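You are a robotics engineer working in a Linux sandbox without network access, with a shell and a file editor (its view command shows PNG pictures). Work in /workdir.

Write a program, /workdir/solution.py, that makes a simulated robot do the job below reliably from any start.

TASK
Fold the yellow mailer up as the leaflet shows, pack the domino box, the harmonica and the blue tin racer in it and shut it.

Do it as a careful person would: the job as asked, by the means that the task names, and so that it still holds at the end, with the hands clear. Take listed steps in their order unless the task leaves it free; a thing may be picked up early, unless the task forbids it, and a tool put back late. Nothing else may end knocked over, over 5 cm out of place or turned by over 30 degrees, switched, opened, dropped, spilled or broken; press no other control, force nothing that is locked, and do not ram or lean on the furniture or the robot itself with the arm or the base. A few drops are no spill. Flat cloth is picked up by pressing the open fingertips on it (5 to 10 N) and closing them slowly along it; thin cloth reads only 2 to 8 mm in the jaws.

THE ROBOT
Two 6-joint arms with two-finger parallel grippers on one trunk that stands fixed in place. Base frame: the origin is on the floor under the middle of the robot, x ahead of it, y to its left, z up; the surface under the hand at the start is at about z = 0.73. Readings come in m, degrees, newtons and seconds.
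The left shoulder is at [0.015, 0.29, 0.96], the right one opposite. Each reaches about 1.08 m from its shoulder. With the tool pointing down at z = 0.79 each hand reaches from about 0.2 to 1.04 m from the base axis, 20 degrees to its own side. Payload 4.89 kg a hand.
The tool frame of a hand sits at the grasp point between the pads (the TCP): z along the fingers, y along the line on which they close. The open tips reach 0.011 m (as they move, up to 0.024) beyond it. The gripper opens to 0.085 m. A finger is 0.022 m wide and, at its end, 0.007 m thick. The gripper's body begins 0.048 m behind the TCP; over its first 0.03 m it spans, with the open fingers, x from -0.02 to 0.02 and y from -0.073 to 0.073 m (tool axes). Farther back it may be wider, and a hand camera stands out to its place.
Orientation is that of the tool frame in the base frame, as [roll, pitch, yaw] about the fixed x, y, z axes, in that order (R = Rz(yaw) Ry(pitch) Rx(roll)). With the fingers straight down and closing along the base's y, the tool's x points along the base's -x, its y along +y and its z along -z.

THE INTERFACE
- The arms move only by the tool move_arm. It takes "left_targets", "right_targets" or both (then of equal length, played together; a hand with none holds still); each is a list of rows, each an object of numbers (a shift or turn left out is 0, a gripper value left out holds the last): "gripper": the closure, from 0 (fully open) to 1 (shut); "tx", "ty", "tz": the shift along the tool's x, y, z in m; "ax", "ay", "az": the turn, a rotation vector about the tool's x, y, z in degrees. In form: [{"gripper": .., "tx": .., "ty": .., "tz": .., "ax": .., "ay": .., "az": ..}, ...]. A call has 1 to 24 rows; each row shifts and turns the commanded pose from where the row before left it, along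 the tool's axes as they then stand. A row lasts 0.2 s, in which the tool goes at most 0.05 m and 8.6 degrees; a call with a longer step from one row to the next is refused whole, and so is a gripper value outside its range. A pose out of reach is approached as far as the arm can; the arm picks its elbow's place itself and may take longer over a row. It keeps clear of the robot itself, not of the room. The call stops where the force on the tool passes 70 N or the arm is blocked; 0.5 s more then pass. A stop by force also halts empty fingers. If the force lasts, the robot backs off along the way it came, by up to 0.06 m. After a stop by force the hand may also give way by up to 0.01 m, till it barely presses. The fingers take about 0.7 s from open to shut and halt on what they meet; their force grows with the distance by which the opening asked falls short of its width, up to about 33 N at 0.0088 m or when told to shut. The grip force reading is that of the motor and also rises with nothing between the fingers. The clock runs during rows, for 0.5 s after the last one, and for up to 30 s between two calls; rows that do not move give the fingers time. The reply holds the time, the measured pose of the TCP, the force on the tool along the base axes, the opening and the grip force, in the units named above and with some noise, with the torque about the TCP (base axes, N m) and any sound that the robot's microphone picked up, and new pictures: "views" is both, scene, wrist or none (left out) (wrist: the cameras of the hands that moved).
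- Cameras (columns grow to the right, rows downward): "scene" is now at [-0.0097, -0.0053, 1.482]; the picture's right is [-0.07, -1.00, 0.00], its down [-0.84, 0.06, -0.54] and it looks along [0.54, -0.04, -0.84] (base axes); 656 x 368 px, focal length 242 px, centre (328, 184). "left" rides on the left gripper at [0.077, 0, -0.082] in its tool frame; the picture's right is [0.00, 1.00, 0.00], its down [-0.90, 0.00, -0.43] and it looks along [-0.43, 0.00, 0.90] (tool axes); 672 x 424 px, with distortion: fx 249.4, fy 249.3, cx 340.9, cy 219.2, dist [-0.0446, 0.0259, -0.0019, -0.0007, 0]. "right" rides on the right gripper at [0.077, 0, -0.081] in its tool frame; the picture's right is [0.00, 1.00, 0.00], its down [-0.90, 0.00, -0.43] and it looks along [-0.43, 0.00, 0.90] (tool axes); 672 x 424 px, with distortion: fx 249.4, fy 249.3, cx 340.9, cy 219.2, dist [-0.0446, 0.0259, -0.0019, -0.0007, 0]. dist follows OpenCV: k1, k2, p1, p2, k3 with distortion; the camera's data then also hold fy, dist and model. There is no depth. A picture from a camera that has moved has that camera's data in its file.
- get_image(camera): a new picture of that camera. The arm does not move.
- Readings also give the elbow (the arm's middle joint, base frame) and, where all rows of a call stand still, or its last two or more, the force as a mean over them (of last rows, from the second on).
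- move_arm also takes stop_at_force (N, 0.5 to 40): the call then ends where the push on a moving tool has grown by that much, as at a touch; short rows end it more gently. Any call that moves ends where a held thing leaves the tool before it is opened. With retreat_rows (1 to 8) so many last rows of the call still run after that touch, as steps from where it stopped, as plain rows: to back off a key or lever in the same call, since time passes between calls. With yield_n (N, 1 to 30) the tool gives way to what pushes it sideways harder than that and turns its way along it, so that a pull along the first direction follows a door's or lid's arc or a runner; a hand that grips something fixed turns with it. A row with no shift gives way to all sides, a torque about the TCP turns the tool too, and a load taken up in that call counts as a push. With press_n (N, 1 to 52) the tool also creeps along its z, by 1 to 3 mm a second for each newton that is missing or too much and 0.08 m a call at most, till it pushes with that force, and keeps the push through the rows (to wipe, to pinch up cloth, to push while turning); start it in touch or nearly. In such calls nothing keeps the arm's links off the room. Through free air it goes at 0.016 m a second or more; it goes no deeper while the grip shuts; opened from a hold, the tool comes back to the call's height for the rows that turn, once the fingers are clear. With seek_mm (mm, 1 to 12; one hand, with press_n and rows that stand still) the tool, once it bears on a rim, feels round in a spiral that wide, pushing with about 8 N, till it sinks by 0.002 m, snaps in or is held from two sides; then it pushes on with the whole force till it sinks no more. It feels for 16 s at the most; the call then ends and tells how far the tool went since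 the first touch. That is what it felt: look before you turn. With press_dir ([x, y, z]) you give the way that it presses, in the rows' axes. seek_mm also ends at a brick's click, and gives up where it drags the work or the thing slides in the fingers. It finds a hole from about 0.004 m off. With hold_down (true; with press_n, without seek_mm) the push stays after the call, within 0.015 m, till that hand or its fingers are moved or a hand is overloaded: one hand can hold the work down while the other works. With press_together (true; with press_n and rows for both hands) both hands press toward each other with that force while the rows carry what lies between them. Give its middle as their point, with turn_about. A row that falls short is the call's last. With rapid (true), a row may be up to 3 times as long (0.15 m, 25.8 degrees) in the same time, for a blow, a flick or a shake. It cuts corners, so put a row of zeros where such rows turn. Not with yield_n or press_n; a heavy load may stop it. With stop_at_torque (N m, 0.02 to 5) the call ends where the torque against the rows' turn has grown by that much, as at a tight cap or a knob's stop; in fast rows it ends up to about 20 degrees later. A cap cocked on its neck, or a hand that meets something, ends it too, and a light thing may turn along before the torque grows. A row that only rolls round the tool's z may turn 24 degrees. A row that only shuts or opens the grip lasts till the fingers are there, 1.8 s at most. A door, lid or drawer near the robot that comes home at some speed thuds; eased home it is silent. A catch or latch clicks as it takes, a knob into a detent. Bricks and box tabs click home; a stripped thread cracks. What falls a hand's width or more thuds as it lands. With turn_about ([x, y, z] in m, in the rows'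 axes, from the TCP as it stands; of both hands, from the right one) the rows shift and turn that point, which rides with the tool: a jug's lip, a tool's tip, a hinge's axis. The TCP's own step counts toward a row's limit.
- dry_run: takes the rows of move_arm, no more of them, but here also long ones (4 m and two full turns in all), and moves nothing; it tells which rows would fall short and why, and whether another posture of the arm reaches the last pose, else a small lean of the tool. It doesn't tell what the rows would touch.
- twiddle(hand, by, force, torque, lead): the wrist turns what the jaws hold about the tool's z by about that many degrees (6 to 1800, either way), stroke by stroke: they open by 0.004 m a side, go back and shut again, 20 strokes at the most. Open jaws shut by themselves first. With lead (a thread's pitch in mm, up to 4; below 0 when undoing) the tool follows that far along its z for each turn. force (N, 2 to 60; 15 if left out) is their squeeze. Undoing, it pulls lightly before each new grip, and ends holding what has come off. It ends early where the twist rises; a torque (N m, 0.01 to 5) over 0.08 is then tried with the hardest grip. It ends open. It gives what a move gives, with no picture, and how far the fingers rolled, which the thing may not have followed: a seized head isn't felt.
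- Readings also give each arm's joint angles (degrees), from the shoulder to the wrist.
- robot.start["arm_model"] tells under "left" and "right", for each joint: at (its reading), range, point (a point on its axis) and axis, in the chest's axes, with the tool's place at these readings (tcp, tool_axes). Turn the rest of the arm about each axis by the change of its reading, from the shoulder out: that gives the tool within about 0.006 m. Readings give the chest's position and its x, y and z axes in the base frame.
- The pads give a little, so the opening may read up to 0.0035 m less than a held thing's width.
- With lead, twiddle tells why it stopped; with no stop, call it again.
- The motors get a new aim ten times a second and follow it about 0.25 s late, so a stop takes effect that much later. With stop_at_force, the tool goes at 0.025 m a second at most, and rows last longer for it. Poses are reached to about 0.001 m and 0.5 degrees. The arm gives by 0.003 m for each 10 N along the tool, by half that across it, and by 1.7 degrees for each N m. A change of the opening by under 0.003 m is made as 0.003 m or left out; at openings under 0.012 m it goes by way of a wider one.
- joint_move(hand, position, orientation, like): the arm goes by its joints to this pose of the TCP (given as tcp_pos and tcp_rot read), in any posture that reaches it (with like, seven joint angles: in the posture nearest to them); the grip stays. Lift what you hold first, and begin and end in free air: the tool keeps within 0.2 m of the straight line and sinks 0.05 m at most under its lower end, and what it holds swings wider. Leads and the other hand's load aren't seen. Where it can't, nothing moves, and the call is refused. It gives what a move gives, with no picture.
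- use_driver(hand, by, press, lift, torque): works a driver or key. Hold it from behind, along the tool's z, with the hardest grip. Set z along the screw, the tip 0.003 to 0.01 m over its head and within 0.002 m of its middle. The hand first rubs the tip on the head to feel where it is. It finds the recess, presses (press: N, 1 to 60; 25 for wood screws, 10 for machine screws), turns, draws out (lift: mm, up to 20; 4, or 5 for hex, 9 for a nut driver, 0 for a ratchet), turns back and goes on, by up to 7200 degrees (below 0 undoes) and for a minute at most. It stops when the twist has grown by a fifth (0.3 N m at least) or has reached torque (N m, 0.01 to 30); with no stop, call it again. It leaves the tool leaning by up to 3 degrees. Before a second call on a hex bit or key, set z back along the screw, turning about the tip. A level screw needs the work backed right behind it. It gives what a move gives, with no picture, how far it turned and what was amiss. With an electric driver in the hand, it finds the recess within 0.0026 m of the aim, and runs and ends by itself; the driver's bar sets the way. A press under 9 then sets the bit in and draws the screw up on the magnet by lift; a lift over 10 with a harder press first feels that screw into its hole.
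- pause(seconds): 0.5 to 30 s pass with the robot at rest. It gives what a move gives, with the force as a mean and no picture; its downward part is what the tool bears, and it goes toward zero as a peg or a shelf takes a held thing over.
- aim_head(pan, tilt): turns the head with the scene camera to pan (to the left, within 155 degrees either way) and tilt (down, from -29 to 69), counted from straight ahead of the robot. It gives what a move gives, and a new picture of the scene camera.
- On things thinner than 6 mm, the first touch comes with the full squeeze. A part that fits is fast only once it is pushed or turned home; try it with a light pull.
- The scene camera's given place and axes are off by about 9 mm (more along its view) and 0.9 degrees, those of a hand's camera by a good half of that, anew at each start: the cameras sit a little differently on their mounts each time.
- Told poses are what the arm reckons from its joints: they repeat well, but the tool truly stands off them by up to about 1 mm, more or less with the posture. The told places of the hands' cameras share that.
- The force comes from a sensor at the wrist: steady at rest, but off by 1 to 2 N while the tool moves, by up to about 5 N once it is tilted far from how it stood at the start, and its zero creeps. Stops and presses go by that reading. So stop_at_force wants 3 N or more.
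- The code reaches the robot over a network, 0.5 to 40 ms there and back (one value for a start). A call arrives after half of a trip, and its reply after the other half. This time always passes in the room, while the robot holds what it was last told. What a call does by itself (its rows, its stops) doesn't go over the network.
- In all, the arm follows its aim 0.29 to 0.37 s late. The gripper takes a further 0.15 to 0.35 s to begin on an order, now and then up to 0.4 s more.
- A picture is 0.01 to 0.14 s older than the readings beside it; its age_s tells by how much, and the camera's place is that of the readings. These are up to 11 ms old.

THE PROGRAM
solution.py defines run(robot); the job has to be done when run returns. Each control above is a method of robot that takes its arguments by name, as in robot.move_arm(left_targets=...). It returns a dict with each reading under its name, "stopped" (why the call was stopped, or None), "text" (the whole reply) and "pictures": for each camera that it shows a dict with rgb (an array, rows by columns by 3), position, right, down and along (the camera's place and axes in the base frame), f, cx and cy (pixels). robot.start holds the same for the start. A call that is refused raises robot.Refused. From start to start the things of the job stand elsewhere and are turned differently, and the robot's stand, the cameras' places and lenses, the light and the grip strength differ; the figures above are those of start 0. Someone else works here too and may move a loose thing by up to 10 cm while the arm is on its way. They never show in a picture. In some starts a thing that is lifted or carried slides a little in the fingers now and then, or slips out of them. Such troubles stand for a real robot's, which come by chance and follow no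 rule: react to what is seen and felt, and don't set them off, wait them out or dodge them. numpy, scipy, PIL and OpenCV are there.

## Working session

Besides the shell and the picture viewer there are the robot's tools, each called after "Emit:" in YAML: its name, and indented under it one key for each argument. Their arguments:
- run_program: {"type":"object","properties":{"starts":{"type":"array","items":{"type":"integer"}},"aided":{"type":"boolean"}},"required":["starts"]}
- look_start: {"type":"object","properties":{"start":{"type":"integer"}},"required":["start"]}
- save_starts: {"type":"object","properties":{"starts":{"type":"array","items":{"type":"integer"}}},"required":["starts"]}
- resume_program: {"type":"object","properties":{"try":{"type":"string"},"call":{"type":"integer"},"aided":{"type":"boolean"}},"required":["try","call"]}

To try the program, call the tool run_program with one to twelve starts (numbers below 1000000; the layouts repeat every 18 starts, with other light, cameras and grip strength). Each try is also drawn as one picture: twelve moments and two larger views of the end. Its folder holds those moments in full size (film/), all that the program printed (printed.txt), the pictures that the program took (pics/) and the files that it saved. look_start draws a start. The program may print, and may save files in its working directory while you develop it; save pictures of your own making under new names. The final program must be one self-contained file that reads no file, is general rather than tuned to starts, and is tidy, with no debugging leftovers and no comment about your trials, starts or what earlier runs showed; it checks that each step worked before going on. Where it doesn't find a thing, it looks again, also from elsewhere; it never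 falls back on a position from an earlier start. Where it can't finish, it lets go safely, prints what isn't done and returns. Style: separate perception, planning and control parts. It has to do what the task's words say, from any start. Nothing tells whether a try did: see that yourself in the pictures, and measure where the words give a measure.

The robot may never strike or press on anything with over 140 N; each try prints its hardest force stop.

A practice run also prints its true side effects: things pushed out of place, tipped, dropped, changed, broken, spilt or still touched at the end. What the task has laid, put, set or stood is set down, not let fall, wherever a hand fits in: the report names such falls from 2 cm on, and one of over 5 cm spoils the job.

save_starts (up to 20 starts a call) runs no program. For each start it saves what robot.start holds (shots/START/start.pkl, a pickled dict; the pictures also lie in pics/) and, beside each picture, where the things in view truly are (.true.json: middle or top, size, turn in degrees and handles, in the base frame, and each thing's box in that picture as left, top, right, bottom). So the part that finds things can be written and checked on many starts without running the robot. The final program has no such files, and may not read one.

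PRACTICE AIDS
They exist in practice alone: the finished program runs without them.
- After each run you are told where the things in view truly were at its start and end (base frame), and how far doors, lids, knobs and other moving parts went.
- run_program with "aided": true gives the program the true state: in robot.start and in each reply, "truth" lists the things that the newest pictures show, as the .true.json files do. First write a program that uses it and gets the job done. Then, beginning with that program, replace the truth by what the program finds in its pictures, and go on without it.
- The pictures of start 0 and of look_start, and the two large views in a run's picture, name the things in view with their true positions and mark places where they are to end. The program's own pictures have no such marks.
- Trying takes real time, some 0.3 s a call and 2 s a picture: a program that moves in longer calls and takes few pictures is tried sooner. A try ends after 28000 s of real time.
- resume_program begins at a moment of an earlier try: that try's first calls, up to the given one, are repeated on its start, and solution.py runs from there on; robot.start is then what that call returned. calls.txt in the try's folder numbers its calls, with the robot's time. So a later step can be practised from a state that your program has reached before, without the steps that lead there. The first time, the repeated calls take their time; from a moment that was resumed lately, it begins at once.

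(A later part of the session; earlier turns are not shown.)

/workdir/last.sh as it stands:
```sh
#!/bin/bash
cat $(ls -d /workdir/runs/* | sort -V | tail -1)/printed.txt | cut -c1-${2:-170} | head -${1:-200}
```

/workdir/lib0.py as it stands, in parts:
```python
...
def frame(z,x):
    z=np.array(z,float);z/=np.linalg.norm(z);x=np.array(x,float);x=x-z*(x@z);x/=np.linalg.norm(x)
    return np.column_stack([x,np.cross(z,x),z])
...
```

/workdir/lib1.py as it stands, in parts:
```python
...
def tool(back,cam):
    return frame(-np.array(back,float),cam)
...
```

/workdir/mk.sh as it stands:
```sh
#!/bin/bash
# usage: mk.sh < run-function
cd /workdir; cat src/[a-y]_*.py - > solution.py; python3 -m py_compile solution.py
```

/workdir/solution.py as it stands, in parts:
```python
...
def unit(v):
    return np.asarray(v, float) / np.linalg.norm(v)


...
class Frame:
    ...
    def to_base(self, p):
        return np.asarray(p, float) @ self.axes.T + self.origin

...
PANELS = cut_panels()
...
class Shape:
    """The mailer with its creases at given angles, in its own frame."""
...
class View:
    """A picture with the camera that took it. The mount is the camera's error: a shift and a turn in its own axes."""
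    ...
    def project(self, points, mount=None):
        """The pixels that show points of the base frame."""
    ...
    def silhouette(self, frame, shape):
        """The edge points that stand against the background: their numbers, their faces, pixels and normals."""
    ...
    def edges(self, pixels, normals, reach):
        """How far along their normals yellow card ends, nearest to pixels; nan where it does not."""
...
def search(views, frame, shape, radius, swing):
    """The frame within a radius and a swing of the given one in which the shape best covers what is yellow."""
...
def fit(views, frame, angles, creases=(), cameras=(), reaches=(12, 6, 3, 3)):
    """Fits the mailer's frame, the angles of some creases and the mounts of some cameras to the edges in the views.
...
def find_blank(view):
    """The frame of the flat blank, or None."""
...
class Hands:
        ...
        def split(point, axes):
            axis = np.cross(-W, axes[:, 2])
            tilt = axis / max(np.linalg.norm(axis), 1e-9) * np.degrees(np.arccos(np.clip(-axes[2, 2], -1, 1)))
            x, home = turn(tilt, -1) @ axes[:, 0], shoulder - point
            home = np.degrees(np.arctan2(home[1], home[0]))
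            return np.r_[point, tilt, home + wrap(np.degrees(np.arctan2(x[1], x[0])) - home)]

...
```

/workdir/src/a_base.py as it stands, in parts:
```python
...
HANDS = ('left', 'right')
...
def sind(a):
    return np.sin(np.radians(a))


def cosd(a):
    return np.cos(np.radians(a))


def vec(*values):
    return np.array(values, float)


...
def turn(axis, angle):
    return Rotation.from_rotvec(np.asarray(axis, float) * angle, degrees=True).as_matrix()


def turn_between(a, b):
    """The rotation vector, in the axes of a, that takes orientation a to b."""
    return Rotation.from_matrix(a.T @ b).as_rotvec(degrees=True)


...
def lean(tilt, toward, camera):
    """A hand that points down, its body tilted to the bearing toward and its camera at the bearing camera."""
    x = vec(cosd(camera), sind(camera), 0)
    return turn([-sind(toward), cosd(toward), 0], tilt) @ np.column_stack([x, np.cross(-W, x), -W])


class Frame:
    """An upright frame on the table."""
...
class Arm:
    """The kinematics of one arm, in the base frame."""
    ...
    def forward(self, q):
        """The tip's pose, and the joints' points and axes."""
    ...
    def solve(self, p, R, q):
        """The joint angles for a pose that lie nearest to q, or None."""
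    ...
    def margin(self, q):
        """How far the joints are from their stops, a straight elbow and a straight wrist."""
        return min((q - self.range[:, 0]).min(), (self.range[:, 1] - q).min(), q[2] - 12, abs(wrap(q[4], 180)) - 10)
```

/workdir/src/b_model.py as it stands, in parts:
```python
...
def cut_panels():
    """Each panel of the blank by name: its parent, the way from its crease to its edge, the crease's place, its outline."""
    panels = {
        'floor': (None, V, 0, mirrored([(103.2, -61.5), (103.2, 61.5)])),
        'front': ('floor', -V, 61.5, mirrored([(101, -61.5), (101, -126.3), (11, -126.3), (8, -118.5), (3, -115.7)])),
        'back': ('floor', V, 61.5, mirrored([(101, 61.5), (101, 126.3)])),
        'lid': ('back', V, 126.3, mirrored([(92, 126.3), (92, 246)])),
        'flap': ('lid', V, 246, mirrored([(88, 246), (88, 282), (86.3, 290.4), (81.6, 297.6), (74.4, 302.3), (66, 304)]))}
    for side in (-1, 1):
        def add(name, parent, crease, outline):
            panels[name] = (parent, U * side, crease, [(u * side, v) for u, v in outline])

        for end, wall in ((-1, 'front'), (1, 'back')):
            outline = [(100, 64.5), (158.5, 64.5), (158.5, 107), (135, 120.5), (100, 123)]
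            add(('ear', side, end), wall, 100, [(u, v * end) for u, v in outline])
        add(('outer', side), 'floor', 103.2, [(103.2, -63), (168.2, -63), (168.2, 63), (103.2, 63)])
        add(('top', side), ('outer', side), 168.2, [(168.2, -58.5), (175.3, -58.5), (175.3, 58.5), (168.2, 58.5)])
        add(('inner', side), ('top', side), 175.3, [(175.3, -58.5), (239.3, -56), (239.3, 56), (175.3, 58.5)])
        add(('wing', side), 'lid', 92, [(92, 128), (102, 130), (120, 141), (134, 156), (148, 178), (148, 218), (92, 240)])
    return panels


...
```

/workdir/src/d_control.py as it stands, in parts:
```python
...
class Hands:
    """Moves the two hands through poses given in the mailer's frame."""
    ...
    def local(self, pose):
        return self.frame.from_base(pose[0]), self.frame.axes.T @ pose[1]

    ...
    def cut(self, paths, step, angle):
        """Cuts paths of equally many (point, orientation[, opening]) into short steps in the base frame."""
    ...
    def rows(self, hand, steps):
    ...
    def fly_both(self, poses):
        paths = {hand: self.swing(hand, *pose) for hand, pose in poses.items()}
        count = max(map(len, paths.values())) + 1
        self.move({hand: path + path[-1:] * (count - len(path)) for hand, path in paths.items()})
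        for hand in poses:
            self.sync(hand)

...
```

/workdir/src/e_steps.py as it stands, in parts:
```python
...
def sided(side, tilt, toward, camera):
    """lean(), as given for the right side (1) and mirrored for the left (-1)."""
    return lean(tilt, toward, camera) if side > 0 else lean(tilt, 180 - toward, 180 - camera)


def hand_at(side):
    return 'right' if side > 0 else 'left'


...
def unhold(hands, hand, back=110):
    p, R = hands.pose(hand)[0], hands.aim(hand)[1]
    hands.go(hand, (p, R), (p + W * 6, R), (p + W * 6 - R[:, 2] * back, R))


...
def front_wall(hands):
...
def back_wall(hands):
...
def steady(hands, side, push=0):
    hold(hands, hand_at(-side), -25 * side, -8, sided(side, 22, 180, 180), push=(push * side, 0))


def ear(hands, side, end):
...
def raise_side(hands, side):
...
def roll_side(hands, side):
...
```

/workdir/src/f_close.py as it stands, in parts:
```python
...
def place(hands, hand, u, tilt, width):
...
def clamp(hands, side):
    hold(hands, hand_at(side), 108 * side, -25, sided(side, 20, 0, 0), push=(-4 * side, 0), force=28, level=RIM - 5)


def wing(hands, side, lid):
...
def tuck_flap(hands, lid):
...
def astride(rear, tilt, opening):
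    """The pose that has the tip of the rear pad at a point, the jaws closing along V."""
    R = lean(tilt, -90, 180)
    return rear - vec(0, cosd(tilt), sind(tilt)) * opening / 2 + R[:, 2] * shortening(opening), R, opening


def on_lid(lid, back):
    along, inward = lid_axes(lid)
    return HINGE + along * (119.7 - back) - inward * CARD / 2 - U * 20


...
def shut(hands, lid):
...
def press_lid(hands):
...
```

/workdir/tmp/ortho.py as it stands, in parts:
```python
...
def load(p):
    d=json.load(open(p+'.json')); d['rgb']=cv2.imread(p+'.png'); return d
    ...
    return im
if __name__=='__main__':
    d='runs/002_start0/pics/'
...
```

Emit:
run_program:
  starts: [0,5,12]
  aided: true

```text
start 0: the program crashed; ended at 9 s after 6 calls; force stops 0; side effects: none; picture: runs/038_start0/film.png
truly, at the start (base frame, m): yellow mailer middle [0.379, 0.152, 0.731], turned -102.0 degrees; domino box middle [0.635, -0.277, 0.748], turned 74.0 degrees; yellow mailer inside top [0.383, 0.151, 0.733], turned -102.0 degrees; harmonica middle [0.475, -0.221, 0.748], turned 75.0 degrees; blue tin racer middle [0.55, -0.247, 0.748], turned 65.0 degrees; posting board middle [0.569, -0.254, 0.734], turned 71.0 degrees; yellow mailer lid middle [0.561, 0.112, 0.731], turned to -0.0 degrees (shut 90.0, open 0.0); yellow mailer back wall middle [0.471, 0.132, 0.731], turned to -0.0 degrees (shut 90.0, open 0.0); yellow mailer tuck flap middle [0.648, 0.093, 0.731], turned to -0.0 degrees (shut 90.0, open 0.0); yellow mailer right lid wing middle [0.537, -0.002, 0.731], turned to 0.0 degrees (shut 90.0, open 0.0); yellow mailer left lid wing middle [0.586, 0.225, 0.731], turned to 0.0 degrees (shut 90.0, open 0.0); yellow mailer right back ear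 middle [0.442, 0.008, 0.731], turned to 0.0 degrees (shut 90.0, open 0.0); yellow mailer left back ear middle [0.496, 0.257, 0.731], turned to 0.0 degrees (shut 90.0, open 0.0); yellow mailer right outer wall middle [0.35, 0.019, 0.731], turned to 0.0 degrees (shut 90.0, open 0.0); yellow mailer left outer wall middle [0.408, 0.285, 0.731], turned to 0.0 degrees (shut 90.0, open 0.0); mailer leaflet middle [0.843, 0.21, 0.863], turned -107.0 degrees
truly, at the end (base frame, m): yellow mailer middle [0.379, 0.152, 0.731], turned -102.0 degrees; domino box middle [0.635, -0.277, 0.748], turned 74.0 degrees; yellow mailer inside top [0.383, 0.151, 0.733], turned -102.0 degrees; harmonica middle [0.475, -0.221, 0.748], turned 75.0 degrees; blue tin racer middle [0.55, -0.247, 0.748], turned 65.0 degrees; yellow mailer right back ear middle [0.442, 0.008, 0.731], turned to 0.0 degrees (shut 90.0, open 0.0); yellow mailer left back ear middle [0.496, 0.257, 0.731], turned to 0.0 degrees (shut 90.0, open 0.0); yellow mailer right lid wing middle [0.537, -0.002, 0.731], turned to 0.0 degrees (shut 90.0, open 0.0); yellow mailer left lid wing middle [0.586, 0.225, 0.731], turned to 0.0 degrees (shut 90.0, open 0.0); yellow mailer right outer wall middle [0.35, 0.019, 0.731], turned to 0.0 degrees (shut 90.0, open 0.0); yellow mailer left wall top middle [0.415, 0.32, 0.731], turned to 0.0 degrees (shut 90.0, open 0.0); yellow mailer left outer wall middle [0.408, 0.285, 0.731], turned to 0.0 degrees (shut 90.0, open 0.0); yellow mailer right wall top middle [0.342, -0.016, 0.731], turned to 0.0 degrees (shut 90.0, open 0.0); yellow mailer left inner wall middle [0.423, 0.354, 0.731], turned to 0.0 degrees (shut 90.0, open 0.0); yellow mailer right inner wall middle [0.334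, -0.051, 0.731], turned to 0.0 degrees (shut 90.0, open 0.0); yellow mailer back wall middle [0.471, 0.132, 0.731], turned to -0.0 degrees (shut 90.0, open 0.0)
truly, parts that move: yellow mailer lid turns from 90 (shut) to 0 (open) degrees: -0 at the start, -0 to -0 on the way, -0 at the end; yellow mailer back wall turns from 90 (shut) to 0 (open) degrees: -0 at the start, -0 to -0 on the way, -0 at the end; yellow mailer tuck flap turns from 90 (shut) to 0 (open) degrees: -0 at the start, -0 to -0 on the way, -0 at the end; yellow mailer right lid wing turns from 90 (shut) to 0 (open) degrees: 0 at the start, 0 to 0 on the way, 0 at the end; yellow mailer left lid wing turns from 90 (shut) to 0 (open) degrees: 0 at the start, 0 to 0 on the way, 0 at the end; yellow mailer right back ear turns from 90 (shut) to 0 (open) degrees: 0 at the start, 0 to 0 on the way, 0 at the end; yellow mailer left back ear turns from 90 (shut) to 0 (open) degrees: 0 at the start, 0 to 0 on the way, 0 at the end; yellow mailer right outer wall turns from 90 (shut) to 0 (open) degrees: 0 at the start, 0 to 0 on the way, 0 at the end
scene [ 19.3 -13.9] 0.3
fit [ 4.9 -0.9] 0.2 0.9250334672021419 [ 4.7  2.7 -0.6 -0.7  0.3 -0.3] [ 9.8  0.3 10.6 -0.3 -0.2 -0.3] [-0.2 -0.4  2.9  0.4 -0.4  0.1]
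fit [-1.   0.3] 0.0 0.8566408995080815 [11.2  4.  -1.5 -0.7  0.3 -0.4] [ 2.7 -1.2  9.2 -0.4  0.1 -0.4] [-4.2 -1.6  1.6  0.2 -0.7 -0.2]
Traceback (most recent call last):
  File "solution.py", line 864, in run
    try: f(h)
         ~^^^
  File "solution.py", line 885, in run
    pickle.dump((views,h.frame),open('views.pkl','wb'))
    ~~~~~~~~~~~^^^^^^^^^^^^^^^^^^^^^^^^^^^^^^^^^^^^^^^^
_pickle.PicklingError: Can't pickle <class '<run_path>.View'>: import of module '<run_path>' failed

start 5: the program crashed; ended at 8 s after 6 calls; force stops 0; side effects: none; picture: runs/038_start5/film.png
truly, at the start (base frame, m): yellow mailer middle [0.409, 0.246, 0.731], turned -53.0 degrees; domino box middle [0.51, -0.055, 0.748], turned -177.0 degrees; yellow mailer inside top [0.412, 0.249, 0.733], turned -53.0 degrees; harmonica middle [0.511, -0.225, 0.748], turned -176.0 degrees; blue tin racer middle [0.51, -0.145, 0.748], turned 174.0 degrees; yellow mailer lid middle [0.558, 0.358, 0.731], turned to -0.0 degrees (shut 90.0, open 0.0); yellow mailer back wall middle [0.484, 0.303, 0.731], turned to -0.0 degrees (shut 90.0, open 0.0); yellow mailer right lid wing middle [0.628, 0.266, 0.731], turned to 0.0 degrees (shut 90.0, open 0.0); posting board middle [0.51, -0.125, 0.734], turned -180.0 degrees; yellow mailer right back ear middle [0.559, 0.2, 0.731], turned to 0.0 degrees (shut 90.0, open 0.0); yellow mailer tuck flap middle [0.629, 0.412, 0.731], turned to -0.0 degrees (shut 90.0, open 0.0); yellow mailer left lid wing middle [0.488, 0.452, 0.731], turned to 0.0 degrees (shut 90.0, open 0.0); yellow mailer left back ear middle [0.406, 0.404, 0.731], turned to 0.0 degrees (shut 90.0, open 0.0); yellow mailer right outer wall middle [0.49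, 0.137, 0.731], turned to 0.0 degrees (shut 90.0, open 0.0); yellow mailer right wall top middle [0.512, 0.109, 0.731], turned to 0.0 degrees (shut 90.0, open 0.0); yellow mailer left outer wall middle [0.327, 0.355, 0.731], turned to 0.0 degrees (shut 90.0, open 0.0)
truly, at the end (base frame, m): yellow mailer middle [0.409, 0.246, 0.731], turned -53.0 degrees; domino box middle [0.51, -0.055, 0.748], turned -177.0 degrees; yellow mailer inside top [0.412, 0.249, 0.733], turned -53.0 degrees; harmonica middle [0.511, -0.225, 0.748], turned -176.0 degrees; blue tin racer middle [0.51, -0.145, 0.748], turned 174.0 degrees; yellow mailer right back ear middle [0.559, 0.2, 0.731], turned to 0.0 degrees (shut 90.0, open 0.0); yellow mailer left back ear middle [0.406, 0.404, 0.731], turned to 0.0 degrees (shut 90.0, open 0.0); yellow mailer right lid wing middle [0.628, 0.266, 0.731], turned to 0.0 degrees (shut 90.0, open 0.0); yellow mailer left lid wing middle [0.488, 0.452, 0.731], turned to 0.0 degrees (shut 90.0, open 0.0); yellow mailer left outer wall middle [0.327, 0.355, 0.731], turned to 0.0 degrees (shut 90.0, open 0.0); yellow mailer right outer wall middle [0.49, 0.137, 0.731], turned to 0.0 degrees (shut 90.0, open 0.0); yellow mailer left wall top middle [0.305, 0.384, 0.731], turned to 0.0 degrees (shut 90.0, open 0.0); yellow mailer right wall top middle [0.512, 0.109, 0.731], turned to 0.0 degrees (shut 90.0, open 0.0); yellow mailer left inner wall middle [0.284, 0.412, 0.731], turned to 0.0 degrees (shut 90.0, open 0.0); yellow mailer right inner wall middle [0.533, 0.081, 0.731], turned to 0.0 degrees (shut 90.0, open 0.0); yellow mailer back wall middle [0.484, 0.303, 0.731], turned to -0.0 degrees (shut 90.0, open 0.0)
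truly, parts that move: yellow mailer lid turns from 90 (shut) to 0 (open) degrees: -0 at the start, -0 to -0 on the way, -0 at the end; yellow mailer back wall turns from 90 (shut) to 0 (open) degrees: -0 at the start, -0 to -0 on the way, -0 at the end; yellow mailer right lid wing turns from 90 (shut) to 0 (open) degrees: 0 at the start, 0 to 0 on the way, 0 at the end; yellow mailer right back ear turns from 90 (shut) to 0 (open) degrees: 0 at the start, 0 to 0 on the way, 0 at the end; yellow mailer tuck flap turns from 90 (shut) to 0 (open) degrees: -0 at the start, -0 to -0 on the way, -0 at the end; yellow mailer left lid wing turns from 90 (shut) to 0 (open) degrees: 0 at the start, 0 to 0 on the way, 0 at the end; yellow mailer left back ear turns from 90 (shut) to 0 (open) degrees: 0 at the start, 0 to 0 on the way, 0 at the end; yellow mailer right outer wall turns from 90 (shut) to 0 (open) degrees: 0 at the start, 0 to 0 on the way, 0 at the end
scene [-11.7 -16. ] -0.5
fit [0.9 1.7] -0.3 0.9198931909212283 [-8.8 -1.5 14.9 -1.8 -0.   0.3] [ 1.5 -3.1 11.4  0.3 -0.4 -0.3] [-5.2 -0.4  7.3 -0.4  0.4  0.1]
fit [0.6 0.9] 0.2 0.8774647887323944 [-12.3  -1.1  14.5  -1.8   0.2   0.7] [-0.8 -1.2 12.5  0.3 -0.4  0. ] [-2.7 -1.4  6.6 -0.5 -0.1  0.5]
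Traceback (most recent call last):
  File "solution.py", line 864, in run
    try: f(h)
         ~^^^
  File "solution.py", line 885, in run
    pickle.dump((views,h.frame),open('views.pkl','wb'))
    ~~~~~~~~~~~^^^^^^^^^^^^^^^^^^^^^^^^^^^^^^^^^^^^^^^^
_pickle.PicklingError: Can't pickle <class '<run_path>.View'>: import of module '<run_path>' failed

start 12: the program crashed; ended at 8 s after 6 calls; force stops 0; side effects: none; picture: runs/038_start12/film.png
truly, at the start (base frame, m): yellow mailer middle [0.499, 0.193, 0.731], turned -91.0 degrees; domino box middle [0.557, -0.182, 0.748], turned 93.0 degrees; yellow mailer inside top [0.503, 0.193, 0.733], turned -91.0 degrees; harmonica middle [0.387, -0.182, 0.748], turned 94.0 degrees; blue tin racer middle [0.467, -0.182, 0.748], turned 84.0 degrees; yellow mailer left lid wing middle [0.688, 0.307, 0.731], turned to 0.0 degrees (shut 90.0, open 0.0); yellow mailer left back ear middle [0.594, 0.319, 0.731], turned to 0.0 degrees (shut 90.0, open 0.0); yellow mailer lid middle [0.685, 0.191, 0.731], turned to -0.0 degrees (shut 90.0, open 0.0); yellow mailer back wall middle [0.593, 0.192, 0.731], turned to -0.0 degrees (shut 90.0, open 0.0); yellow mailer tuck flap middle [0.774, 0.189, 0.731], turned to -0.0 degrees (shut 90.0, open 0.0); yellow mailer left outer wall middle [0.501, 0.329, 0.731], turned to 0.0 degrees (shut 90.0, open 0.0); yellow mailer left wall top middle [0.502, 0.365, 0.731], turned to 0.0 degrees (shut 90.0, open 0.0); mailer leaflet middle [0.956, 0.237, 0.863], turned -105.0 degrees; yellow mailer left inner wall middle [0.502, 0.401, 0.731], turned to 0.0 degrees (shut 90.0, open 0.0); posting board middle [0.487, -0.182, 0.734], turned 90.0 degrees; yellow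 mailer right lid wing middle [0.685, 0.074, 0.731], turned to 0.0 degrees (shut 90.0, open 0.0)
truly, at the end (base frame, m): yellow mailer middle [0.499, 0.193, 0.731], turned -91.0 degrees; domino box middle [0.557, -0.182, 0.748], turned 93.0 degrees; yellow mailer inside top [0.503, 0.193, 0.733], turned -91.0 degrees; harmonica middle [0.387, -0.182, 0.748], turned 94.0 degrees; blue tin racer middle [0.467, -0.182, 0.748], turned 84.0 degrees; yellow mailer left back ear middle [0.594, 0.319, 0.731], turned to 0.0 degrees (shut 90.0, open 0.0); yellow mailer right back ear middle [0.59, 0.065, 0.731], turned to 0.0 degrees (shut 90.0, open 0.0); yellow mailer left lid wing middle [0.688, 0.307, 0.731], turned to 0.0 degrees (shut 90.0, open 0.0); yellow mailer right lid wing middle [0.685, 0.074, 0.731], turned to 0.0 degrees (shut 90.0, open 0.0); yellow mailer left outer wall middle [0.501, 0.329, 0.731], turned to 0.0 degrees (shut 90.0, open 0.0); yellow mailer left wall top middle [0.502, 0.365, 0.731], turned to 0.0 degrees (shut 90.0, open 0.0); yellow mailer right outer wall middle [0.497, 0.057, 0.731], turned to 0.0 degrees (shut 90.0, open 0.0); yellow mailer right wall top middle [0.496, 0.022, 0.731], turned to 0.0 degrees (shut 90.0, open 0.0); yellow mailer left inner wall middle [0.502, 0.401, 0.731], turned to 0.0 degrees (shut 90.0, open 0.0); yellow mailer right inner wall middle [0.496, -0.014, 0.731], turned to 0.0 degrees (shut 90.0, open 0.0); yellow mailer back wall middle [0.593, 0.192, 0.731], turned to -0.0 degrees (shut 90.0, open 0.0)
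truly, parts that move: yellow mailer left lid wing turns from 90 (shut) to 0 (open) degrees: 0 at the start, 0 to 0 on the way, 0 at the end; yellow mailer left back ear turns from 90 (shut) to 0 (open) degrees: 0 at the start, 0 to 0 on the way, 0 at the end; yellow mailer lid turns from 90 (shut) to 0 (open) degrees: -0 at the start, -0 to -0 on the way, -0 at the end; yellow mailer back wall turns from 90 (shut) to 0 (open) degrees: -0 at the start, -0 to -0 on the way, -0 at the end; yellow mailer tuck flap turns from 90 (shut) to 0 (open) degrees: -0 at the start, -0 to -0 on the way, -0 at the end; yellow mailer left outer wall turns from 90 (shut) to 0 (open) degrees: 0 at the start, 0 to 0 on the way, 0 at the end; yellow mailer left wall top turns from 90 (shut) to 0 (open) degrees: 0 at the start, 0 to 0 on the way, 0 at the end; yellow mailer left inner wall turns from 90 (shut) to 0 (open) degrees: 0 at the start, 0 to 0 on the way, 0 at the end
scene [-5.6 -5. ] -0.3
fit [-1.4 -3. ] -0.0 0.8520942408376964 [ -0.5  -1.6 -15.5  -0.3  -0.3   0.3] [ 1.5 -2.3  2.  -0.3 -0.6  0.2] [-7.8  2.7 -5.3  0.1  0.6 -0.2]
fit [0.3 0.6] -0.0 0.8093903293622985 [ -2.4   0.9 -17.4  -0.3  -0.3   0.4] [ 1.3 -5.5 -0.4 -0.4 -0.2  0.4] [-4.1 -1.1 -7.9 -0.   0.2 -0.3]
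Traceback (most recent call last):
  File "solution.py", line 864, in run
    try: f(h)
         ~^^^
  File "solution.py", line 885, in run
    pickle.dump((views,h.frame),open('views.pkl','wb'))
    ~~~~~~~~~~~^^^^^^^^^^^^^^^^^^^^^^^^^^^^^^^^^^^^^^^^
_pickle.PicklingError: Can't pickle <class '<run_path>.View'>: import of module '<run_path>' failed
```

```bash
cd /workdir; ls runs | tail -3; ls runs/037*/ runs/037*/pics
```

```text
038_start0
038_start12
038_start5ls: cannot access 'runs/037*/': No such file or directory
ls: cannot access 'runs/037*/pics': No such file or directory
```

```bash
cd /workdir; ls runs/038_start0/pics; cat > tmp/off.py <<'E'
import sys,pickle,json,time,glob,os; sys.path.insert(0,'/workdir')
from solution import *
def lv(path,mounts):
    path=path[:-4] if path.endswith('.png') else path
    d=json.load(open(path+'.json')); d['rgb']=cv2.imread(path+'.png')[:,:,::-1]; c=path.split('_')[-1]
    return View(c,d,mounts[c])
def zm(): return {c:np.zeros(6) for c in ('scene','left','right')}
def ortho(v,frame,ur,vr,s,w):
    Uu,Vv=np.meshgrid(np.arange(ur[0],ur[1],1/s),np.arange(vr[1],vr[0],-1/s))
    px=v.project(frame.to_base(np.stack([Uu,Vv,Uu*0+w],-1))).astype(np.float32)
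    return cv2.remap(v.rgb,px,None,cv2.INTER_CUBIC)
def draw(v,frame,angles,s=1):
    im=cv2.resize(np.uint8(v.rgb[:,:,::-1]),None,fx=s,fy=s,interpolation=cv2.INTER_CUBIC); sh=Shape(angles)
    n,f,px,nr=v.silhouette(frame,sh); o=v.edges(px,nr,3)
    for p,e in zip(px,o): cv2.circle(im,tuple(np.int32((p+.5)*s)),1,(0,0,255) if not abs(e)<1.5 else (255,0,0),-1)
    return im
E
cat > tmp/t2.py <<'E'
from off import *
ims=[]
for r in ('038_start0','038_start5','038_start12'):
    m=zm(); fs=sorted(glob.glob(f'runs/{r}/pics/*.png')); vs=[lv(f,m) for f in fs if 'scene' in f or not os.path.basename(f).startswith('000')]
    f=find_blank(vs[0]); f=search(vs[1:3],f,Shape({}),44,6)
    for k in range(2): f,_,sh=fit(vs,f,{},cameras=tuple(m))
    print(r,f.origin,f.yaw,sh,*m.values())
    for v in vs[1:]:
        o=ortho(v,f,(-260,260),(-140,320),3,2.2); ims.append(o)
Y=np.array([np.clip(((o[...,0]-o[...,2])/(o.sum(-1)+20)),-1,1) for o in ims]); dark=np.array([o.max(-1)<45 for o in ims]); Y[dark]=np.nan
Y=np.concatenate([Y,Y[:,:,::-1]]) 
med=np.nan_to_num(np.nanmedian(Y,0)); im=cv2.cvtColor(np.uint8(np.clip((med+.05)/.4,0,1)*255),cv2.COLOR_GRAY2BGR)
for n,p in PANELS.items():
    pts=np.array(p[3]); cv2.polylines(im,[np.int32(np.c_[(pts[:,0]+260)*3,(320-pts[:,1])*3]*16)],True,(0,0,255),1,cv2.LINE_AA,4)
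cv2.imwrite('tmp/a.png',im[:,700:])
from scipy.ndimage import map_coordinates
def cross(p,n):
    t=np.arange(-6,6,.1); q=np.array(p)+t[:,None]*unit(n); y=map_coordinates(med,[(320-q[:,1])*3,(q[:,0]+260)*3],order=1); i=np.argmax(y<.2); return q[i].round(1)
for p,n in [((30,-126),(0,-1)),((80,-126),(0,-1)),((0,-116),(0,-1)),((105,-123),(0,-1)),((130,-121),(0,-1)),((140,-118),(0,-1)),((155,-110),(0,-1)),((158,-80),(1,0)),((158,-100),(1,0)),((165,-63),(0,-1)),((180,-58),(0,-1)),((200,-58),(0,-1)),((235,-56),(0,-1)),((239,0),(1,0)),((239,33),(1,0)),((239,52),(1,0)),((105,123),(0,1)),((130,121),(0,1)),((140,118),(0,1)),((155,110),(0,1)),((158,80),(1,0)),((104,131),(0,-1)),((112,136),(0,-1)),((120,141),(0,-1)),((128,150),(0,-1)),((136,160),(1,0)),((144,172),(1,0)),((148,185),(1,0)),((148,212),(1,0)),((145,219),(0,1)),((120,229),(0,1)),((98,238),(0,1)),((88,255),(1,0)),((88,275),(1,0)),((86,290),(1,0)),((82,298),(1,1)),((74,302),(0,1)),((60,304),(0,1)),((0,304),(0,1))]: print(cross(p,n),end=' ')
E
python3 tmp/t2.py 2>&1 | grep -v Warn
```

```text
000_left.json
000_left.png
000_right.json
000_right.png
000_scene.json
000_scene.png
002_left.json
002_left.png
003_right.json
003_right.png
006_left.json
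006_left.png
007_right.json
007_right.png
038_start0 [378.4 151.1 730. ] -102.0394607506845 0.8572433192686357 [11.2  4.  -1.5 -0.7  0.3 -0.4] [ 2.7 -1.2  9.2 -0.4  0.1 -0.4] [-4.2 -1.6  1.6  0.2 -0.7 -0.2]
038_start5 [407.9 246.  730. ] -53.15597333334691 0.8774647887323944 [-12.3  -1.1  14.5  -1.8   0.2   0.7] [-0.8 -1.2 12.5  0.3 -0.4  0. ] [-2.7 -1.4  6.6 -0.5 -0.1  0.5]
038_start12 [498.5 193.3 730. ] -90.97655880712948 0.8095238095238095 [ -2.4   0.8 -17.5  -0.3  -0.3   0.4] [ 1.3 -5.5 -0.4 -0.4 -0.2  0.4] [-4.1 -1.1 -7.9 -0.   0.2 -0.3]
[  30. -127.] [  80.  -126.7] [   0.  -116.9] [ 105. -124.] [ 130. -120.] [ 140.  -115.1] [ 155. -104.] [156.9 -80. ] [ 154.1 -100. ] [165. -63.] [180.  -58.4] [200.  -57.7] [235.  -55.9] [238.1   0. ] [241.1  33. ] [238.6  52. ] [105.  123.8] [130.  121.8] [140.  117.3] [155.  109.1] [157.9  80. ] [104.  131.2] [112.  135.3] [120.  141.5] [128.  149.7] [136.2 160. ] [143.8 172. ] [147.9 185. ] [147.8 212. ] [145.  220.1] [120.  229.3] [ 98.  236.8] [ 87.9 255. ] [ 87.6 275. ] [ 85.3 290. ] [ 81.1 297.1] [ 74.  301.9] [ 60.  304.2] [  0.  304.4] 
```

View /workdir/tmp/a.png

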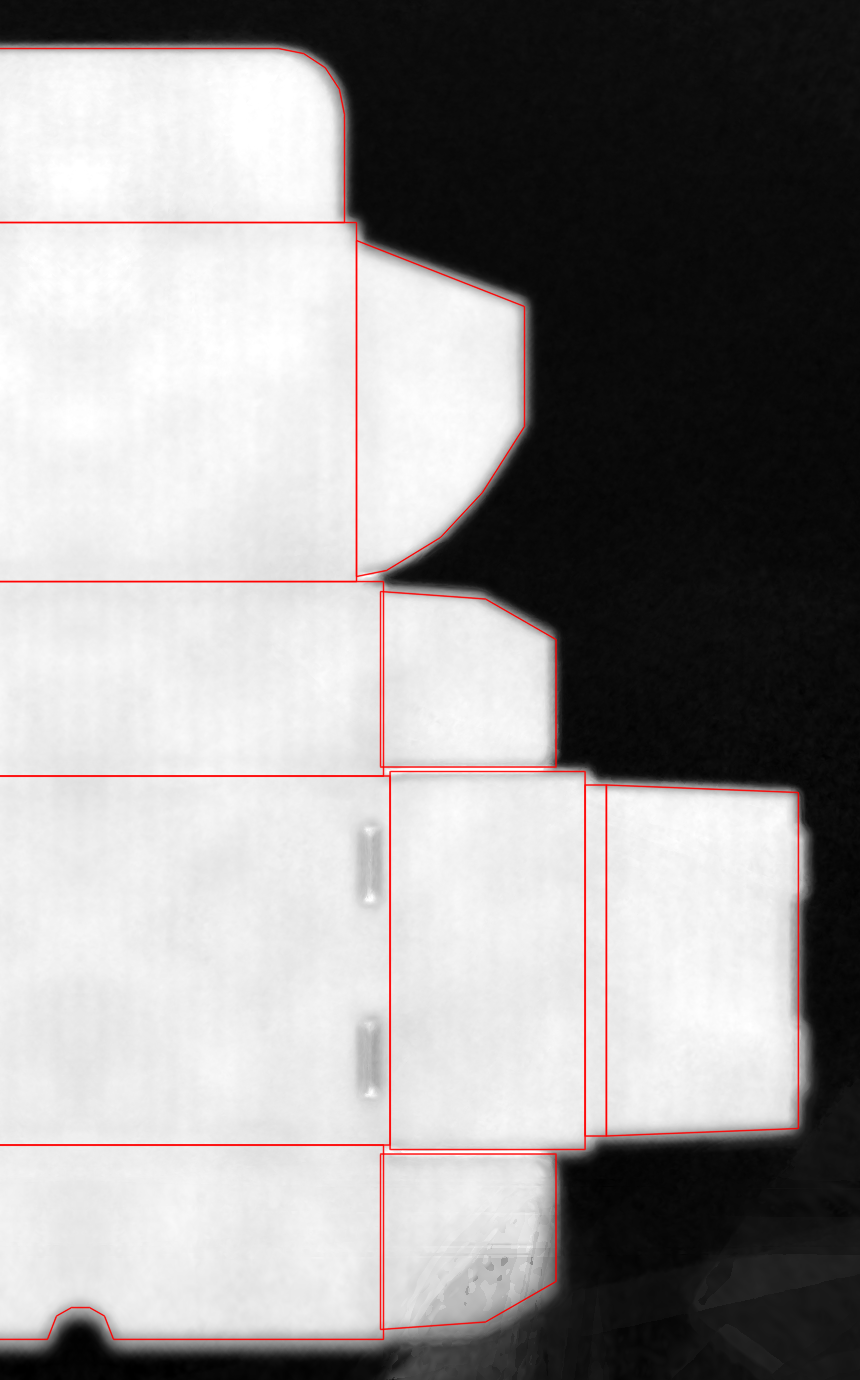

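```bash
cd /workdir; python3 - <<'E'
p='src/b_model.py'; s=open(p).read()
s=s.replace("(158.5, 107), (135, 120.5), (100, 123)]","(158.5, 107.3), (135, 121.2), (100, 124)]")
s=s.replace("(148, 218), (92, 240)]","(148, 219), (92, 239)]").replace("(8, -118.5), (3, -115.7)","(8, -119.3), (3, -116.7)")
s=s.replace("""        add(('inner', side), ('top', side), 175.3, [(175.3, -58.5), (239.3, -56), (239.3, 56), (175.3, 58.5)])
""","""        half = [(175.3, 58.5), (239, 56), (239, 46), (241.6, 44), (241.6, 23), (238.8, 21)]
        add(('inner', side), ('top', side), 175.3, [*half, *[(u, -v) for u, v in half[::-1]]])
""")
open(p,'w').write(s)
E
./mk.sh </dev/null
cat > tmp/feas.py <<'E'
from off import *
import inspect
S=pickle.load(open('shots/14/start.pkl','rb'))
class R0:
    start=S
class Fake(Hands):
    def __init__(s):
        Hands.__init__(s,R0); s.frame=Frame(440,213,-91); s.log=[]; s.f={}
        s.aims={h:(s.frame.to_base((170*k,60,170)),s.frame.axes@lean(0,0,-90)) for h,k in (('left',-1),('right',1))}
    def measured(s,h): return s.aims[h] if hasattr(s,'log') else Hands.measured(s,h)
    def force(s,h):
        fr=inspect.stack(0)[1]; l=fr.frame.f_locals
        return l['wanted'] if fr.function=='hold' else l['out']*l['force'] if fr.function=='pry' else W*60
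    def opening(s,h): return 3
    def wait(s,t): pass
    def move(s,paths,step=44.,angle=8.5,**k):
        tag='/'.join([f.function for f in inspect.stack(0)[1:6] if f.function not in('go','fly','<module>','seq')][::-1])
        st=s.cut(paths,44,8.5)
        for h in st:
            for p,R,o in st[h]: s.log.append((tag,h,*s.local((p,R))))
            s.aims[h]=st[h][-1][:2]
def park(h): h.fly_both({hand_at(s):(vec(170*s,60,170),lean(0,0,-90),85) for s in (-1,1)})
def seq(h):
    front_wall(h); park(h); back_wall(h); park(h)
    for s in (1,-1):
        steady(h,s); ear(h,s,-1); ear(h,s,1); unhold(h,hand_at(-s)); park(h)
    for s in (-1,1):
        steady(h,s,7); raise_side(h,s); roll_side(h,s); unhold(h,hand_at(-s)); park(h)
    place(h,'right',-56,-15,28); place(h,'right',56,12,24); park(h)
    for s in (1,-1):
        clamp(h,-s); wing(h,s,45); unhold(h,hand_at(-s)); park(h)
    clamp(h,1); tuck_flap(h,43); shut(h,41); press_lid(h)
if __name__=='__main__':
    h=Fake(); seq(h); print(len(h.log))
    arms={k:Arm(S,k) for k in HANDS}; print(arms['left'].range,arms['left'].points.round(),arms['left'].zero)
    def check(fr):
        q={k:arms[k].zero.copy() for k in HANDS}; bad={}
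        for k,sd in (('left',-1),('right',1)):
            for t in np.linspace(0,1,5):
                p,R=fr.to_base((170*sd,60,170)),fr.axes@lean(0,0,-90); a=arms[k]
                r=a.solve(a.tip+(p-a.tip)*t,a.tool@turn(turn_between(a.tool,R),t),q[k]); q[k]=q[k] if r is None else r
        for tag,k,p,R in h.log:
            a=arms[k]; r=a.solve(fr.to_base(p),fr.axes@R,q[k])
            if r is None: bad[tag+k[0]]='X'; continue
            q[k]=r; m=a.margin(r); pts=a.forward(r)[2]
            if m<0 and bad.get(tag+k[0])!='X': bad[tag+k[0]]='m'+str(r.round())
            wx=pts[3:,0].min()
            if wx<230: bad[tag+k[0]+'#']=min(bad.get(tag+k[0]+'#',999),int(wx))
        return bad
    for a in [(440,213,-91),(380,150,-100),(360,110,-83),(420,50,-75),(410,250,-53),(500,190,-91),(520,150,-83),(620,160,-125),(690,215,-130)]:
        print(a,check(Frame(*a)))
E
python3 tmp/feas.py
```

```text
1253
[[-170.  170.]
 [ -95.  112.]
 [   2.  164.]
 [ -66.  273.]
 [-170.  170.]
 [-175.  175.]] [[  60.  420.  960.]
 [  58.  282.  960.]
 [ 161.  411. 1373.]
 [ 543.  405. 1287.]
 [ 541.  278. 1287.]
 [ 641.  277. 1187.]] [  0.9  13.8  88.9 102.6  90.    1. ]
(440, 213, -91) {'back_walll#': 181, 'back_walll': 'm[ -18.   50.   69.   73.   86. -176.]', 'earr#': 219, 'earl#': 174, 'wingr': 'X', 'shutl#': 228, 'press_lidl#': 187}
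(380, 150, -100) {'front_wall/pryr#': 183, 'front_wallr#': 177, 'park/fly_bothr#': 228, 'back_wall/holdr#': 201, 'back_walll#': 131, 'back_wall/unholdr#': 201, 'back_walll': 'm[  -8.   47.   74.   76.   85. -175.]', 'earr#': 104, 'earr': 'm[ 20.  42. 166. 238.  50.  41.]', 'earl#': 172, 'shutl#': 178, 'press_lidl#': 138}
(360, 110, -83) {'front_wall/pryr#': 165, 'front_wallr#': 159, 'park/fly_bothr#': 225, 'back_walll#': 125, 'earr#': 175, 'earl#': 62, 'earl': 'm[-35.  21. 166. 159.  49. -39.]', 'park/fly_bothl#': 173, 'raise_side/pryl#': 195, 'raise_side/scoopl#': 216, 'roll_sidel#': 201, 'clamp/holdl#': 179, 'unholdl#': 180, 'tuck_flapl#': 205, 'shutl#': 162, 'press_lidl#': 123}
(420, 50, -75) {'front_wall/pryr#': 216, 'front_wallr#': 210, 'back_walll#': 191, 'earl#': 48, 'earl': 'X', 'park/fly_bothl': 'm[   8. -246.  232.  -13.   90.   23.]', 'park/fly_bothl#': 189, 'raise_side/pryl': 'm[  10. -230.  217.  -13.   90.  -65.]', 'raise_side/scoopl': 'm[  11. -222.  217.   -5.   90.   26.]', 'raise_sidel': 'm[  14. -244.  227.  -18.   90.   29.]', 'roll_sidel': 'm[  14. -235.  240.  -20.   77.   26.]', 'roll_side/bearl': 'm[  14. -219.  236.   -8.   77.   26.]', 'steady/holdl': 'm[  19. -204.  221.   30.   72.  -54.]', 'unholdl': 'm[   3. -249.  216.  -26.   71.  -71.]', 'clamp/holdl': 'm[  10. -220.  211.   -0.   72.  -64.]', 'wingl': 'm[  24. -244.  235.    4.  101.   38.]', 'wing/gripl': 'm[  22. -233.  231.   12.  101.   36.]', 'tuck_flapl': 'm[  24. -251.  253.   13.   99.  -52.]', 'tuck_flap/gripl': 'm[  23. -242.  249.   19.   99.  -53.]', 'shutl': 'm[  41. -224.  229.   18.  107.  -36.]', 'shutl#': 225, 'press_lidl': 'm[  39. -238.  235.    2.   98.  -37.]', 'press_lidl#': 185}
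(410, 250, -53) {'front_wall/holdl#': 219, 'park/fly_bothl#': 68, 'back_walll#': 189, 'steady/holdl#': 161, 'unholdl#': 87, 'earl#': 57, 'earl': 'X', 'raise_side/pryl#': 93, 'raise_side/pryl': 'm[-40. -26. 165. 139.  90. -93.]', 'raise_side/scoopl#': 123, 'raise_side/scoopl': 'm[-28.  -6. 165. 159.  90.   9.]', 'raise_sidel#': 160, 'roll_sidel#': 102, 'clamp/holdl#': 86, 'clamp/holdl': 'm[-32. -23. 167. 146.  70. -85.]', 'wingr': 'X', 'wing/gripr': 'm[  26.   82.    8.   34.   36. -103.]', 'unholdl': 'm[-32. -25. 166. 143.  70. -84.]', 'wingl#': 133, 'wing/gripl#': 220, 'shutl#': 209, 'press_lidl#': 177}
(500, 190, -91) {'wingr': 'X', 'tuck_flapl': 'X'}
(520, 150, -83) {'earl#': 197, 'tuck_flapl': 'X'}
(620, 160, -125) {'front_wall/holdl': 'm[  15.   58.   60.   83.   87. -176.]', 'front_wall/unholdl': 'm[  15.   64.   35.   63.   87. -176.]', 'back_wall/pryl': 'X', 'back_walll': 'X', 'park/fly_bothl': 'X', 'earr#': 226, 'wingr': 'X', 'wingl': 'X', 'wing/gripl': 'X', 'tuck_flapl': 'X', 'tuck_flap/gripl': 'X', 'shutl': 'X'}
(690, 215, -130) {'front_wall/holdl': 'X', 'front_wall/unholdl': 'X', 'park/fly_bothl': 'X', 'back_wall/pryl': 'X', 'back_wall/scoopl': 'X', 'back_walll': 'X', 'earl': 'X', 'placer': 'X', 'wingr': 'X', 'wingl': 'X', 'wing/gripl': 'X', 'tuck_flapl': 'X', 'tuck_flap/gripl': 'X', 'shutl': 'X'}
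```

```bash
cd /workdir; ./mk.sh <<'E'
@guard
def run(h):
    import json
    h.frame=Frame(440,213,-91); h.quiet=True
    h.fly_both({hand_at(s):(vec(190*s,60,170),lean(0,0,-90),0) for s in (-1,1)})
    def dry(hand,poses):
        r=h.robot.dry_run(**{hand+'_targets':h.rows(hand,[(p,R,None) for p,R in poses])}); return r
    def ear_pose(s): return vec(210*s,-125,73),sided(s,48,0,-90)
    def ear2(s): return vec(140*s,-125,13),sided(s,48,0,-90)
    pin=vec(0,61.5+184.5*cosd(138)+31.5*cosd(108),1+184.5*sind(138)+31.5*sind(108)),lean(18,-90,180)
    crit={'earL':('left',ear2(-1)),'earR':('right',ear2(1)),'pinch':('left',pin),'lid':('left',astride(on_lid(158,48),33,85)[:2]),'front':('right',(vec(30,-150,20),lean(0,0,-90))),'pryL':('left',(vec(-256,0,0),sided(-1,0,0,0)))}
    first=True
    for name,(hand,(p,R)) in crit.items():
        for y in (60,150,240):
            fs=[Frame(x,y,-90) for x in range(470,320,-20)]
            r=dry(hand,[(f.to_base(p),f.axes@R) for f in fs])
            if first: print(r.keys()); first=False
            print(name,y,r['text'][:420].replace('\n',' '))
E
```

```text
(no output)
```

Emit:
resume_program:
  try: "runs/011_start14"
  call: 1

```text
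start 14: the program ran to its end; ended at 2 s after 19 calls; force stops 0; side effects: none; picture: runs/039_start14/film.png
truly, at the start (base frame, m): yellow mailer middle [0.44, 0.213, 0.731], turned -91.0 degrees; domino box middle [0.547, -0.209, 0.748], turned -55.0 degrees; yellow mailer inside top [0.444, 0.213, 0.733], turned -91.0 degrees; harmonica middle [0.692, -0.12, 0.748], turned -54.0 degrees; blue tin racer middle [0.624, -0.162, 0.748], turned -64.0 degrees; posting board middle [0.607, -0.173, 0.734], turned -58.0 degrees; yellow mailer right inner wall middle [0.438, 0.005, 0.731], turned to 0.0 degrees (shut 90.0, open 0.0); yellow mailer left lid wing middle [0.628, 0.327, 0.731], turned to 0.0 degrees (shut 90.0, open 0.0); yellow mailer lid middle [0.626, 0.211, 0.731], turned to -0.0 degrees (shut 90.0, open 0.0); yellow mailer tuck flap middle [0.715, 0.21, 0.731], turned to -0.0 degrees (shut 90.0, open 0.0); yellow mailer left back ear middle [0.534, 0.339, 0.731], turned to 0.0 degrees (shut 90.0, open 0.0); yellow mailer back wall middle [0.534, 0.212, 0.731], turned to -0.0 degrees (shut 90.0, open 0.0); yellow mailer right wall top middle [0.438, 0.041, 0.731], turned to 0.0 degrees (shut 90.0, open 0.0); mailer leaflet middle [0.902, 0.213, 0.863], turned -85.0 degrees; yellow mailer right back ear middle [0.531, 0.084, 0.731], turned to 0.0 degrees (shut 90.0, open 0.0); yellow mailer right lid wing middle [0.626, 0.094, 0.731], turned to 0.0 degrees (shut 90.0, open 0.0)
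truly, at the end (base frame, m): yellow mailer middle [0.44, 0.213, 0.731], turned -91.0 degrees; domino box middle [0.547, -0.209, 0.748], turned -55.0 degrees; yellow mailer inside top [0.444, 0.213, 0.733], turned -91.0 degrees; harmonica middle [0.692, -0.12, 0.748], turned -54.0 degrees; blue tin racer middle [0.624, -0.162, 0.748], turned -64.0 degrees; yellow mailer right inner wall middle [0.438, 0.005, 0.731], turned to 0.0 degrees (shut 90.0, open 0.0); yellow mailer right wall top middle [0.438, 0.041, 0.731], turned to 0.0 degrees (shut 90.0, open 0.0); yellow mailer left inner wall middle [0.442, 0.42, 0.731], turned to 0.0 degrees (shut 90.0, open 0.0); yellow mailer left wall top middle [0.442, 0.384, 0.731], turned to 0.0 degrees (shut 90.0, open 0.0); yellow mailer left back ear middle [0.534, 0.339, 0.731], turned to 0.0 degrees (shut 90.0, open 0.0); yellow mailer right back ear middle [0.531, 0.084, 0.731], turned to 0.0 degrees (shut 90.0, open 0.0); yellow mailer right outer wall middle [0.438, 0.077, 0.731], turned to 0.0 degrees (shut 90.0, open 0.0); yellow mailer left outer wall middle [0.441, 0.349, 0.731], turned to 0.0 degrees (shut 90.0, open 0.0); yellow mailer left lid wing middle [0.628, 0.327, 0.731], turned to 0.0 degrees (shut 90.0, open 0.0); yellow mailer right lid wing middle [0.626, 0.094, 0.731], turned to 0.0 degrees (shut 90.0, open 0.0); yellow mailer right front ear middle [0.346, 0.086, 0.731], turned to -0.0 degrees (shut 90.0, open 0.0)
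truly, parts that move: yellow mailer right inner wall turns from 90 (shut) to 0 (open) degrees: 0 at the start, 0 to 0 on the way, 0 at the end; yellow mailer left lid wing turns from 90 (shut) to 0 (open) degrees: 0 at the start, 0 to 0 on the way, 0 at the end; yellow mailer lid turns from 90 (shut) to 0 (open) degrees: -0 at the start, -0 to -0 on the way, -0 at the end; yellow mailer tuck flap turns from 90 (shut) to 0 (open) degrees: -0 at the start, -0 to -0 on the way, -0 at the end; yellow mailer left back ear turns from 90 (shut) to 0 (open) degrees: 0 at the start, 0 to 0 on the way, 0 at the end; yellow mailer back wall turns from 90 (shut) to 0 (open) degrees: -0 at the start, -0 to -0 on the way, -0 at the end; yellow mailer right wall top turns from 90 (shut) to 0 (open) degrees: 0 at the start, 0 to 0 on the way, 0 at the end; yellow mailer right back ear turns from 90 (shut) to 0 (open) degrees: 0 at the start, 0 to 0 on the way, 0 at the end
 fall short: row 2, 3, 4, 5, 6, 7, 8 (row 2: the arm would meet the robot's body; short by 0.01 m and 0.0 degrees; no clear posture reaches the last pose from here; it does with the tool turned by [0.0, 10.0, -11.0] degrees about the base axes)
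earL 150 left hand would fall short: row 3, 4, 5, 6, 7, 8 (row 3: the arm would meet the robot's body; short by 0.013 m and 0.0 degrees; no clear posture reaches the last pose from here; it does with the tool turned by [0.0, 20.0, -22.0] degrees about the base axes)
earL 240 left hand would fall short: row 6, 7, 8 (row 6: the arm would meet the robot's body; short by 0.015 m and 0.0 degrees; no clear posture reaches the last pose from here; it does with the tool turned by [-11.0, 7.0, -8.0] degrees about the base axes)
earR 60 right hand would fall short: row 4, 5, 6, 7, 8 (row 4: the arm would meet the robot's body; short by 0.016 m and 0.0 degrees; another posture of the arm reaches the last pose)
earR 150 right hand would fall short: row 8 (row 8: the arm would meet the robot's body; short by 0.011 m and 0.0 degrees; no clear posture reaches the last pose from here; it does with the tool turned by [-15.0, 0.0, 0.0] degrees about the base axes)
earR 240 every row is in reach
pinch 60 every row is in reach
pinch 150 every row is in reach
pinch 240 every row is in reach
lid 60 every row is in reach
lid 150 left hand would fall short: row 8 (row 8: the arm would meet the robot's body; short by 0.023 m and 0.0 degrees; no clear posture reaches the last pose from here; it does with the tool turned by [0.0, 15.0, 0.0] degrees about the base axes)
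lid 240 left hand would fall short: row 2, 3, 4, 5, 6, 7, 8 (row 2: the arm would meet the robot's body; short by 0.005 m and 0.0 degrees; no clear posture reaches the last pose from here; it does with the tool turned by [0.0, 15.0, 0.0] degrees about the base axes)
front 60 every row is in reach
front 150 every row is in reach
front 240 right hand would fall short: row 8 (row 8: the arm would meet the other arm; short by 0.01 m and 0.0 degrees; no clear posture reaches the last pose from here; it does with the tool turned by [11.0, 11.0, 0.0] degrees about the base axes)
pryL 60 every row is in reach
pryL 150 left hand would fall short: row 8 (row 8: the arm would meet the robot's body; short by 0.008 m and 0.0 degrees; no clear posture reaches the last pose from here; it does with the tool turned by [0.0, 15.0, 0.0] degrees about the base axes)
pryL 240 every row is in reach
```

```bash
cd /workdir; ./last.sh 8 450
```

```text
dict_keys(['stopped', 'text', 'left hand would fall short', 'pictures'])
earL 60 left hand would fall short: row 2, 3, 4, 5, 6, 7, 8 (row 2: the arm would meet the robot's body; short by 0.01 m and 0.0 degrees; no clear posture reaches the last pose from here; it does with the tool turned by [0.0, 10.0, -11.0] degrees about the base axes)
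earL 150 left hand would fall short: row 3, 4, 5, 6, 7, 8 (row 3: the arm would meet the robot's body; short by 0.013 m and 0.0 degrees; no clear posture reaches the last pose from here; it does with the tool turned by [0.0, 20.0, -22.0] degrees about the base axes)
earL 240 left hand would fall short: row 6, 7, 8 (row 6: the arm would meet the robot's body; short by 0.015 m and 0.0 degrees; no clear posture reaches the last pose from here; it does with the tool turned by [-11.0, 7.0, -8.0] degrees about the base axes)
earR 60 right hand would fall short: row 4, 5, 6, 7, 8 (row 4: the arm would meet the robot's body; short by 0.016 m and 0.0 degrees; another posture of the arm reaches the last pose)
earR 150 right hand would fall short: row 8 (row 8: the arm would meet the robot's body; short by 0.011 m and 0.0 degrees; no clear posture reaches the last pose from here; it does with the tool turned by [-15.0, 0.0, 0.0] degrees about the base axes)
earR 240 every row is in reach
pinch 60 every row is in reach
```

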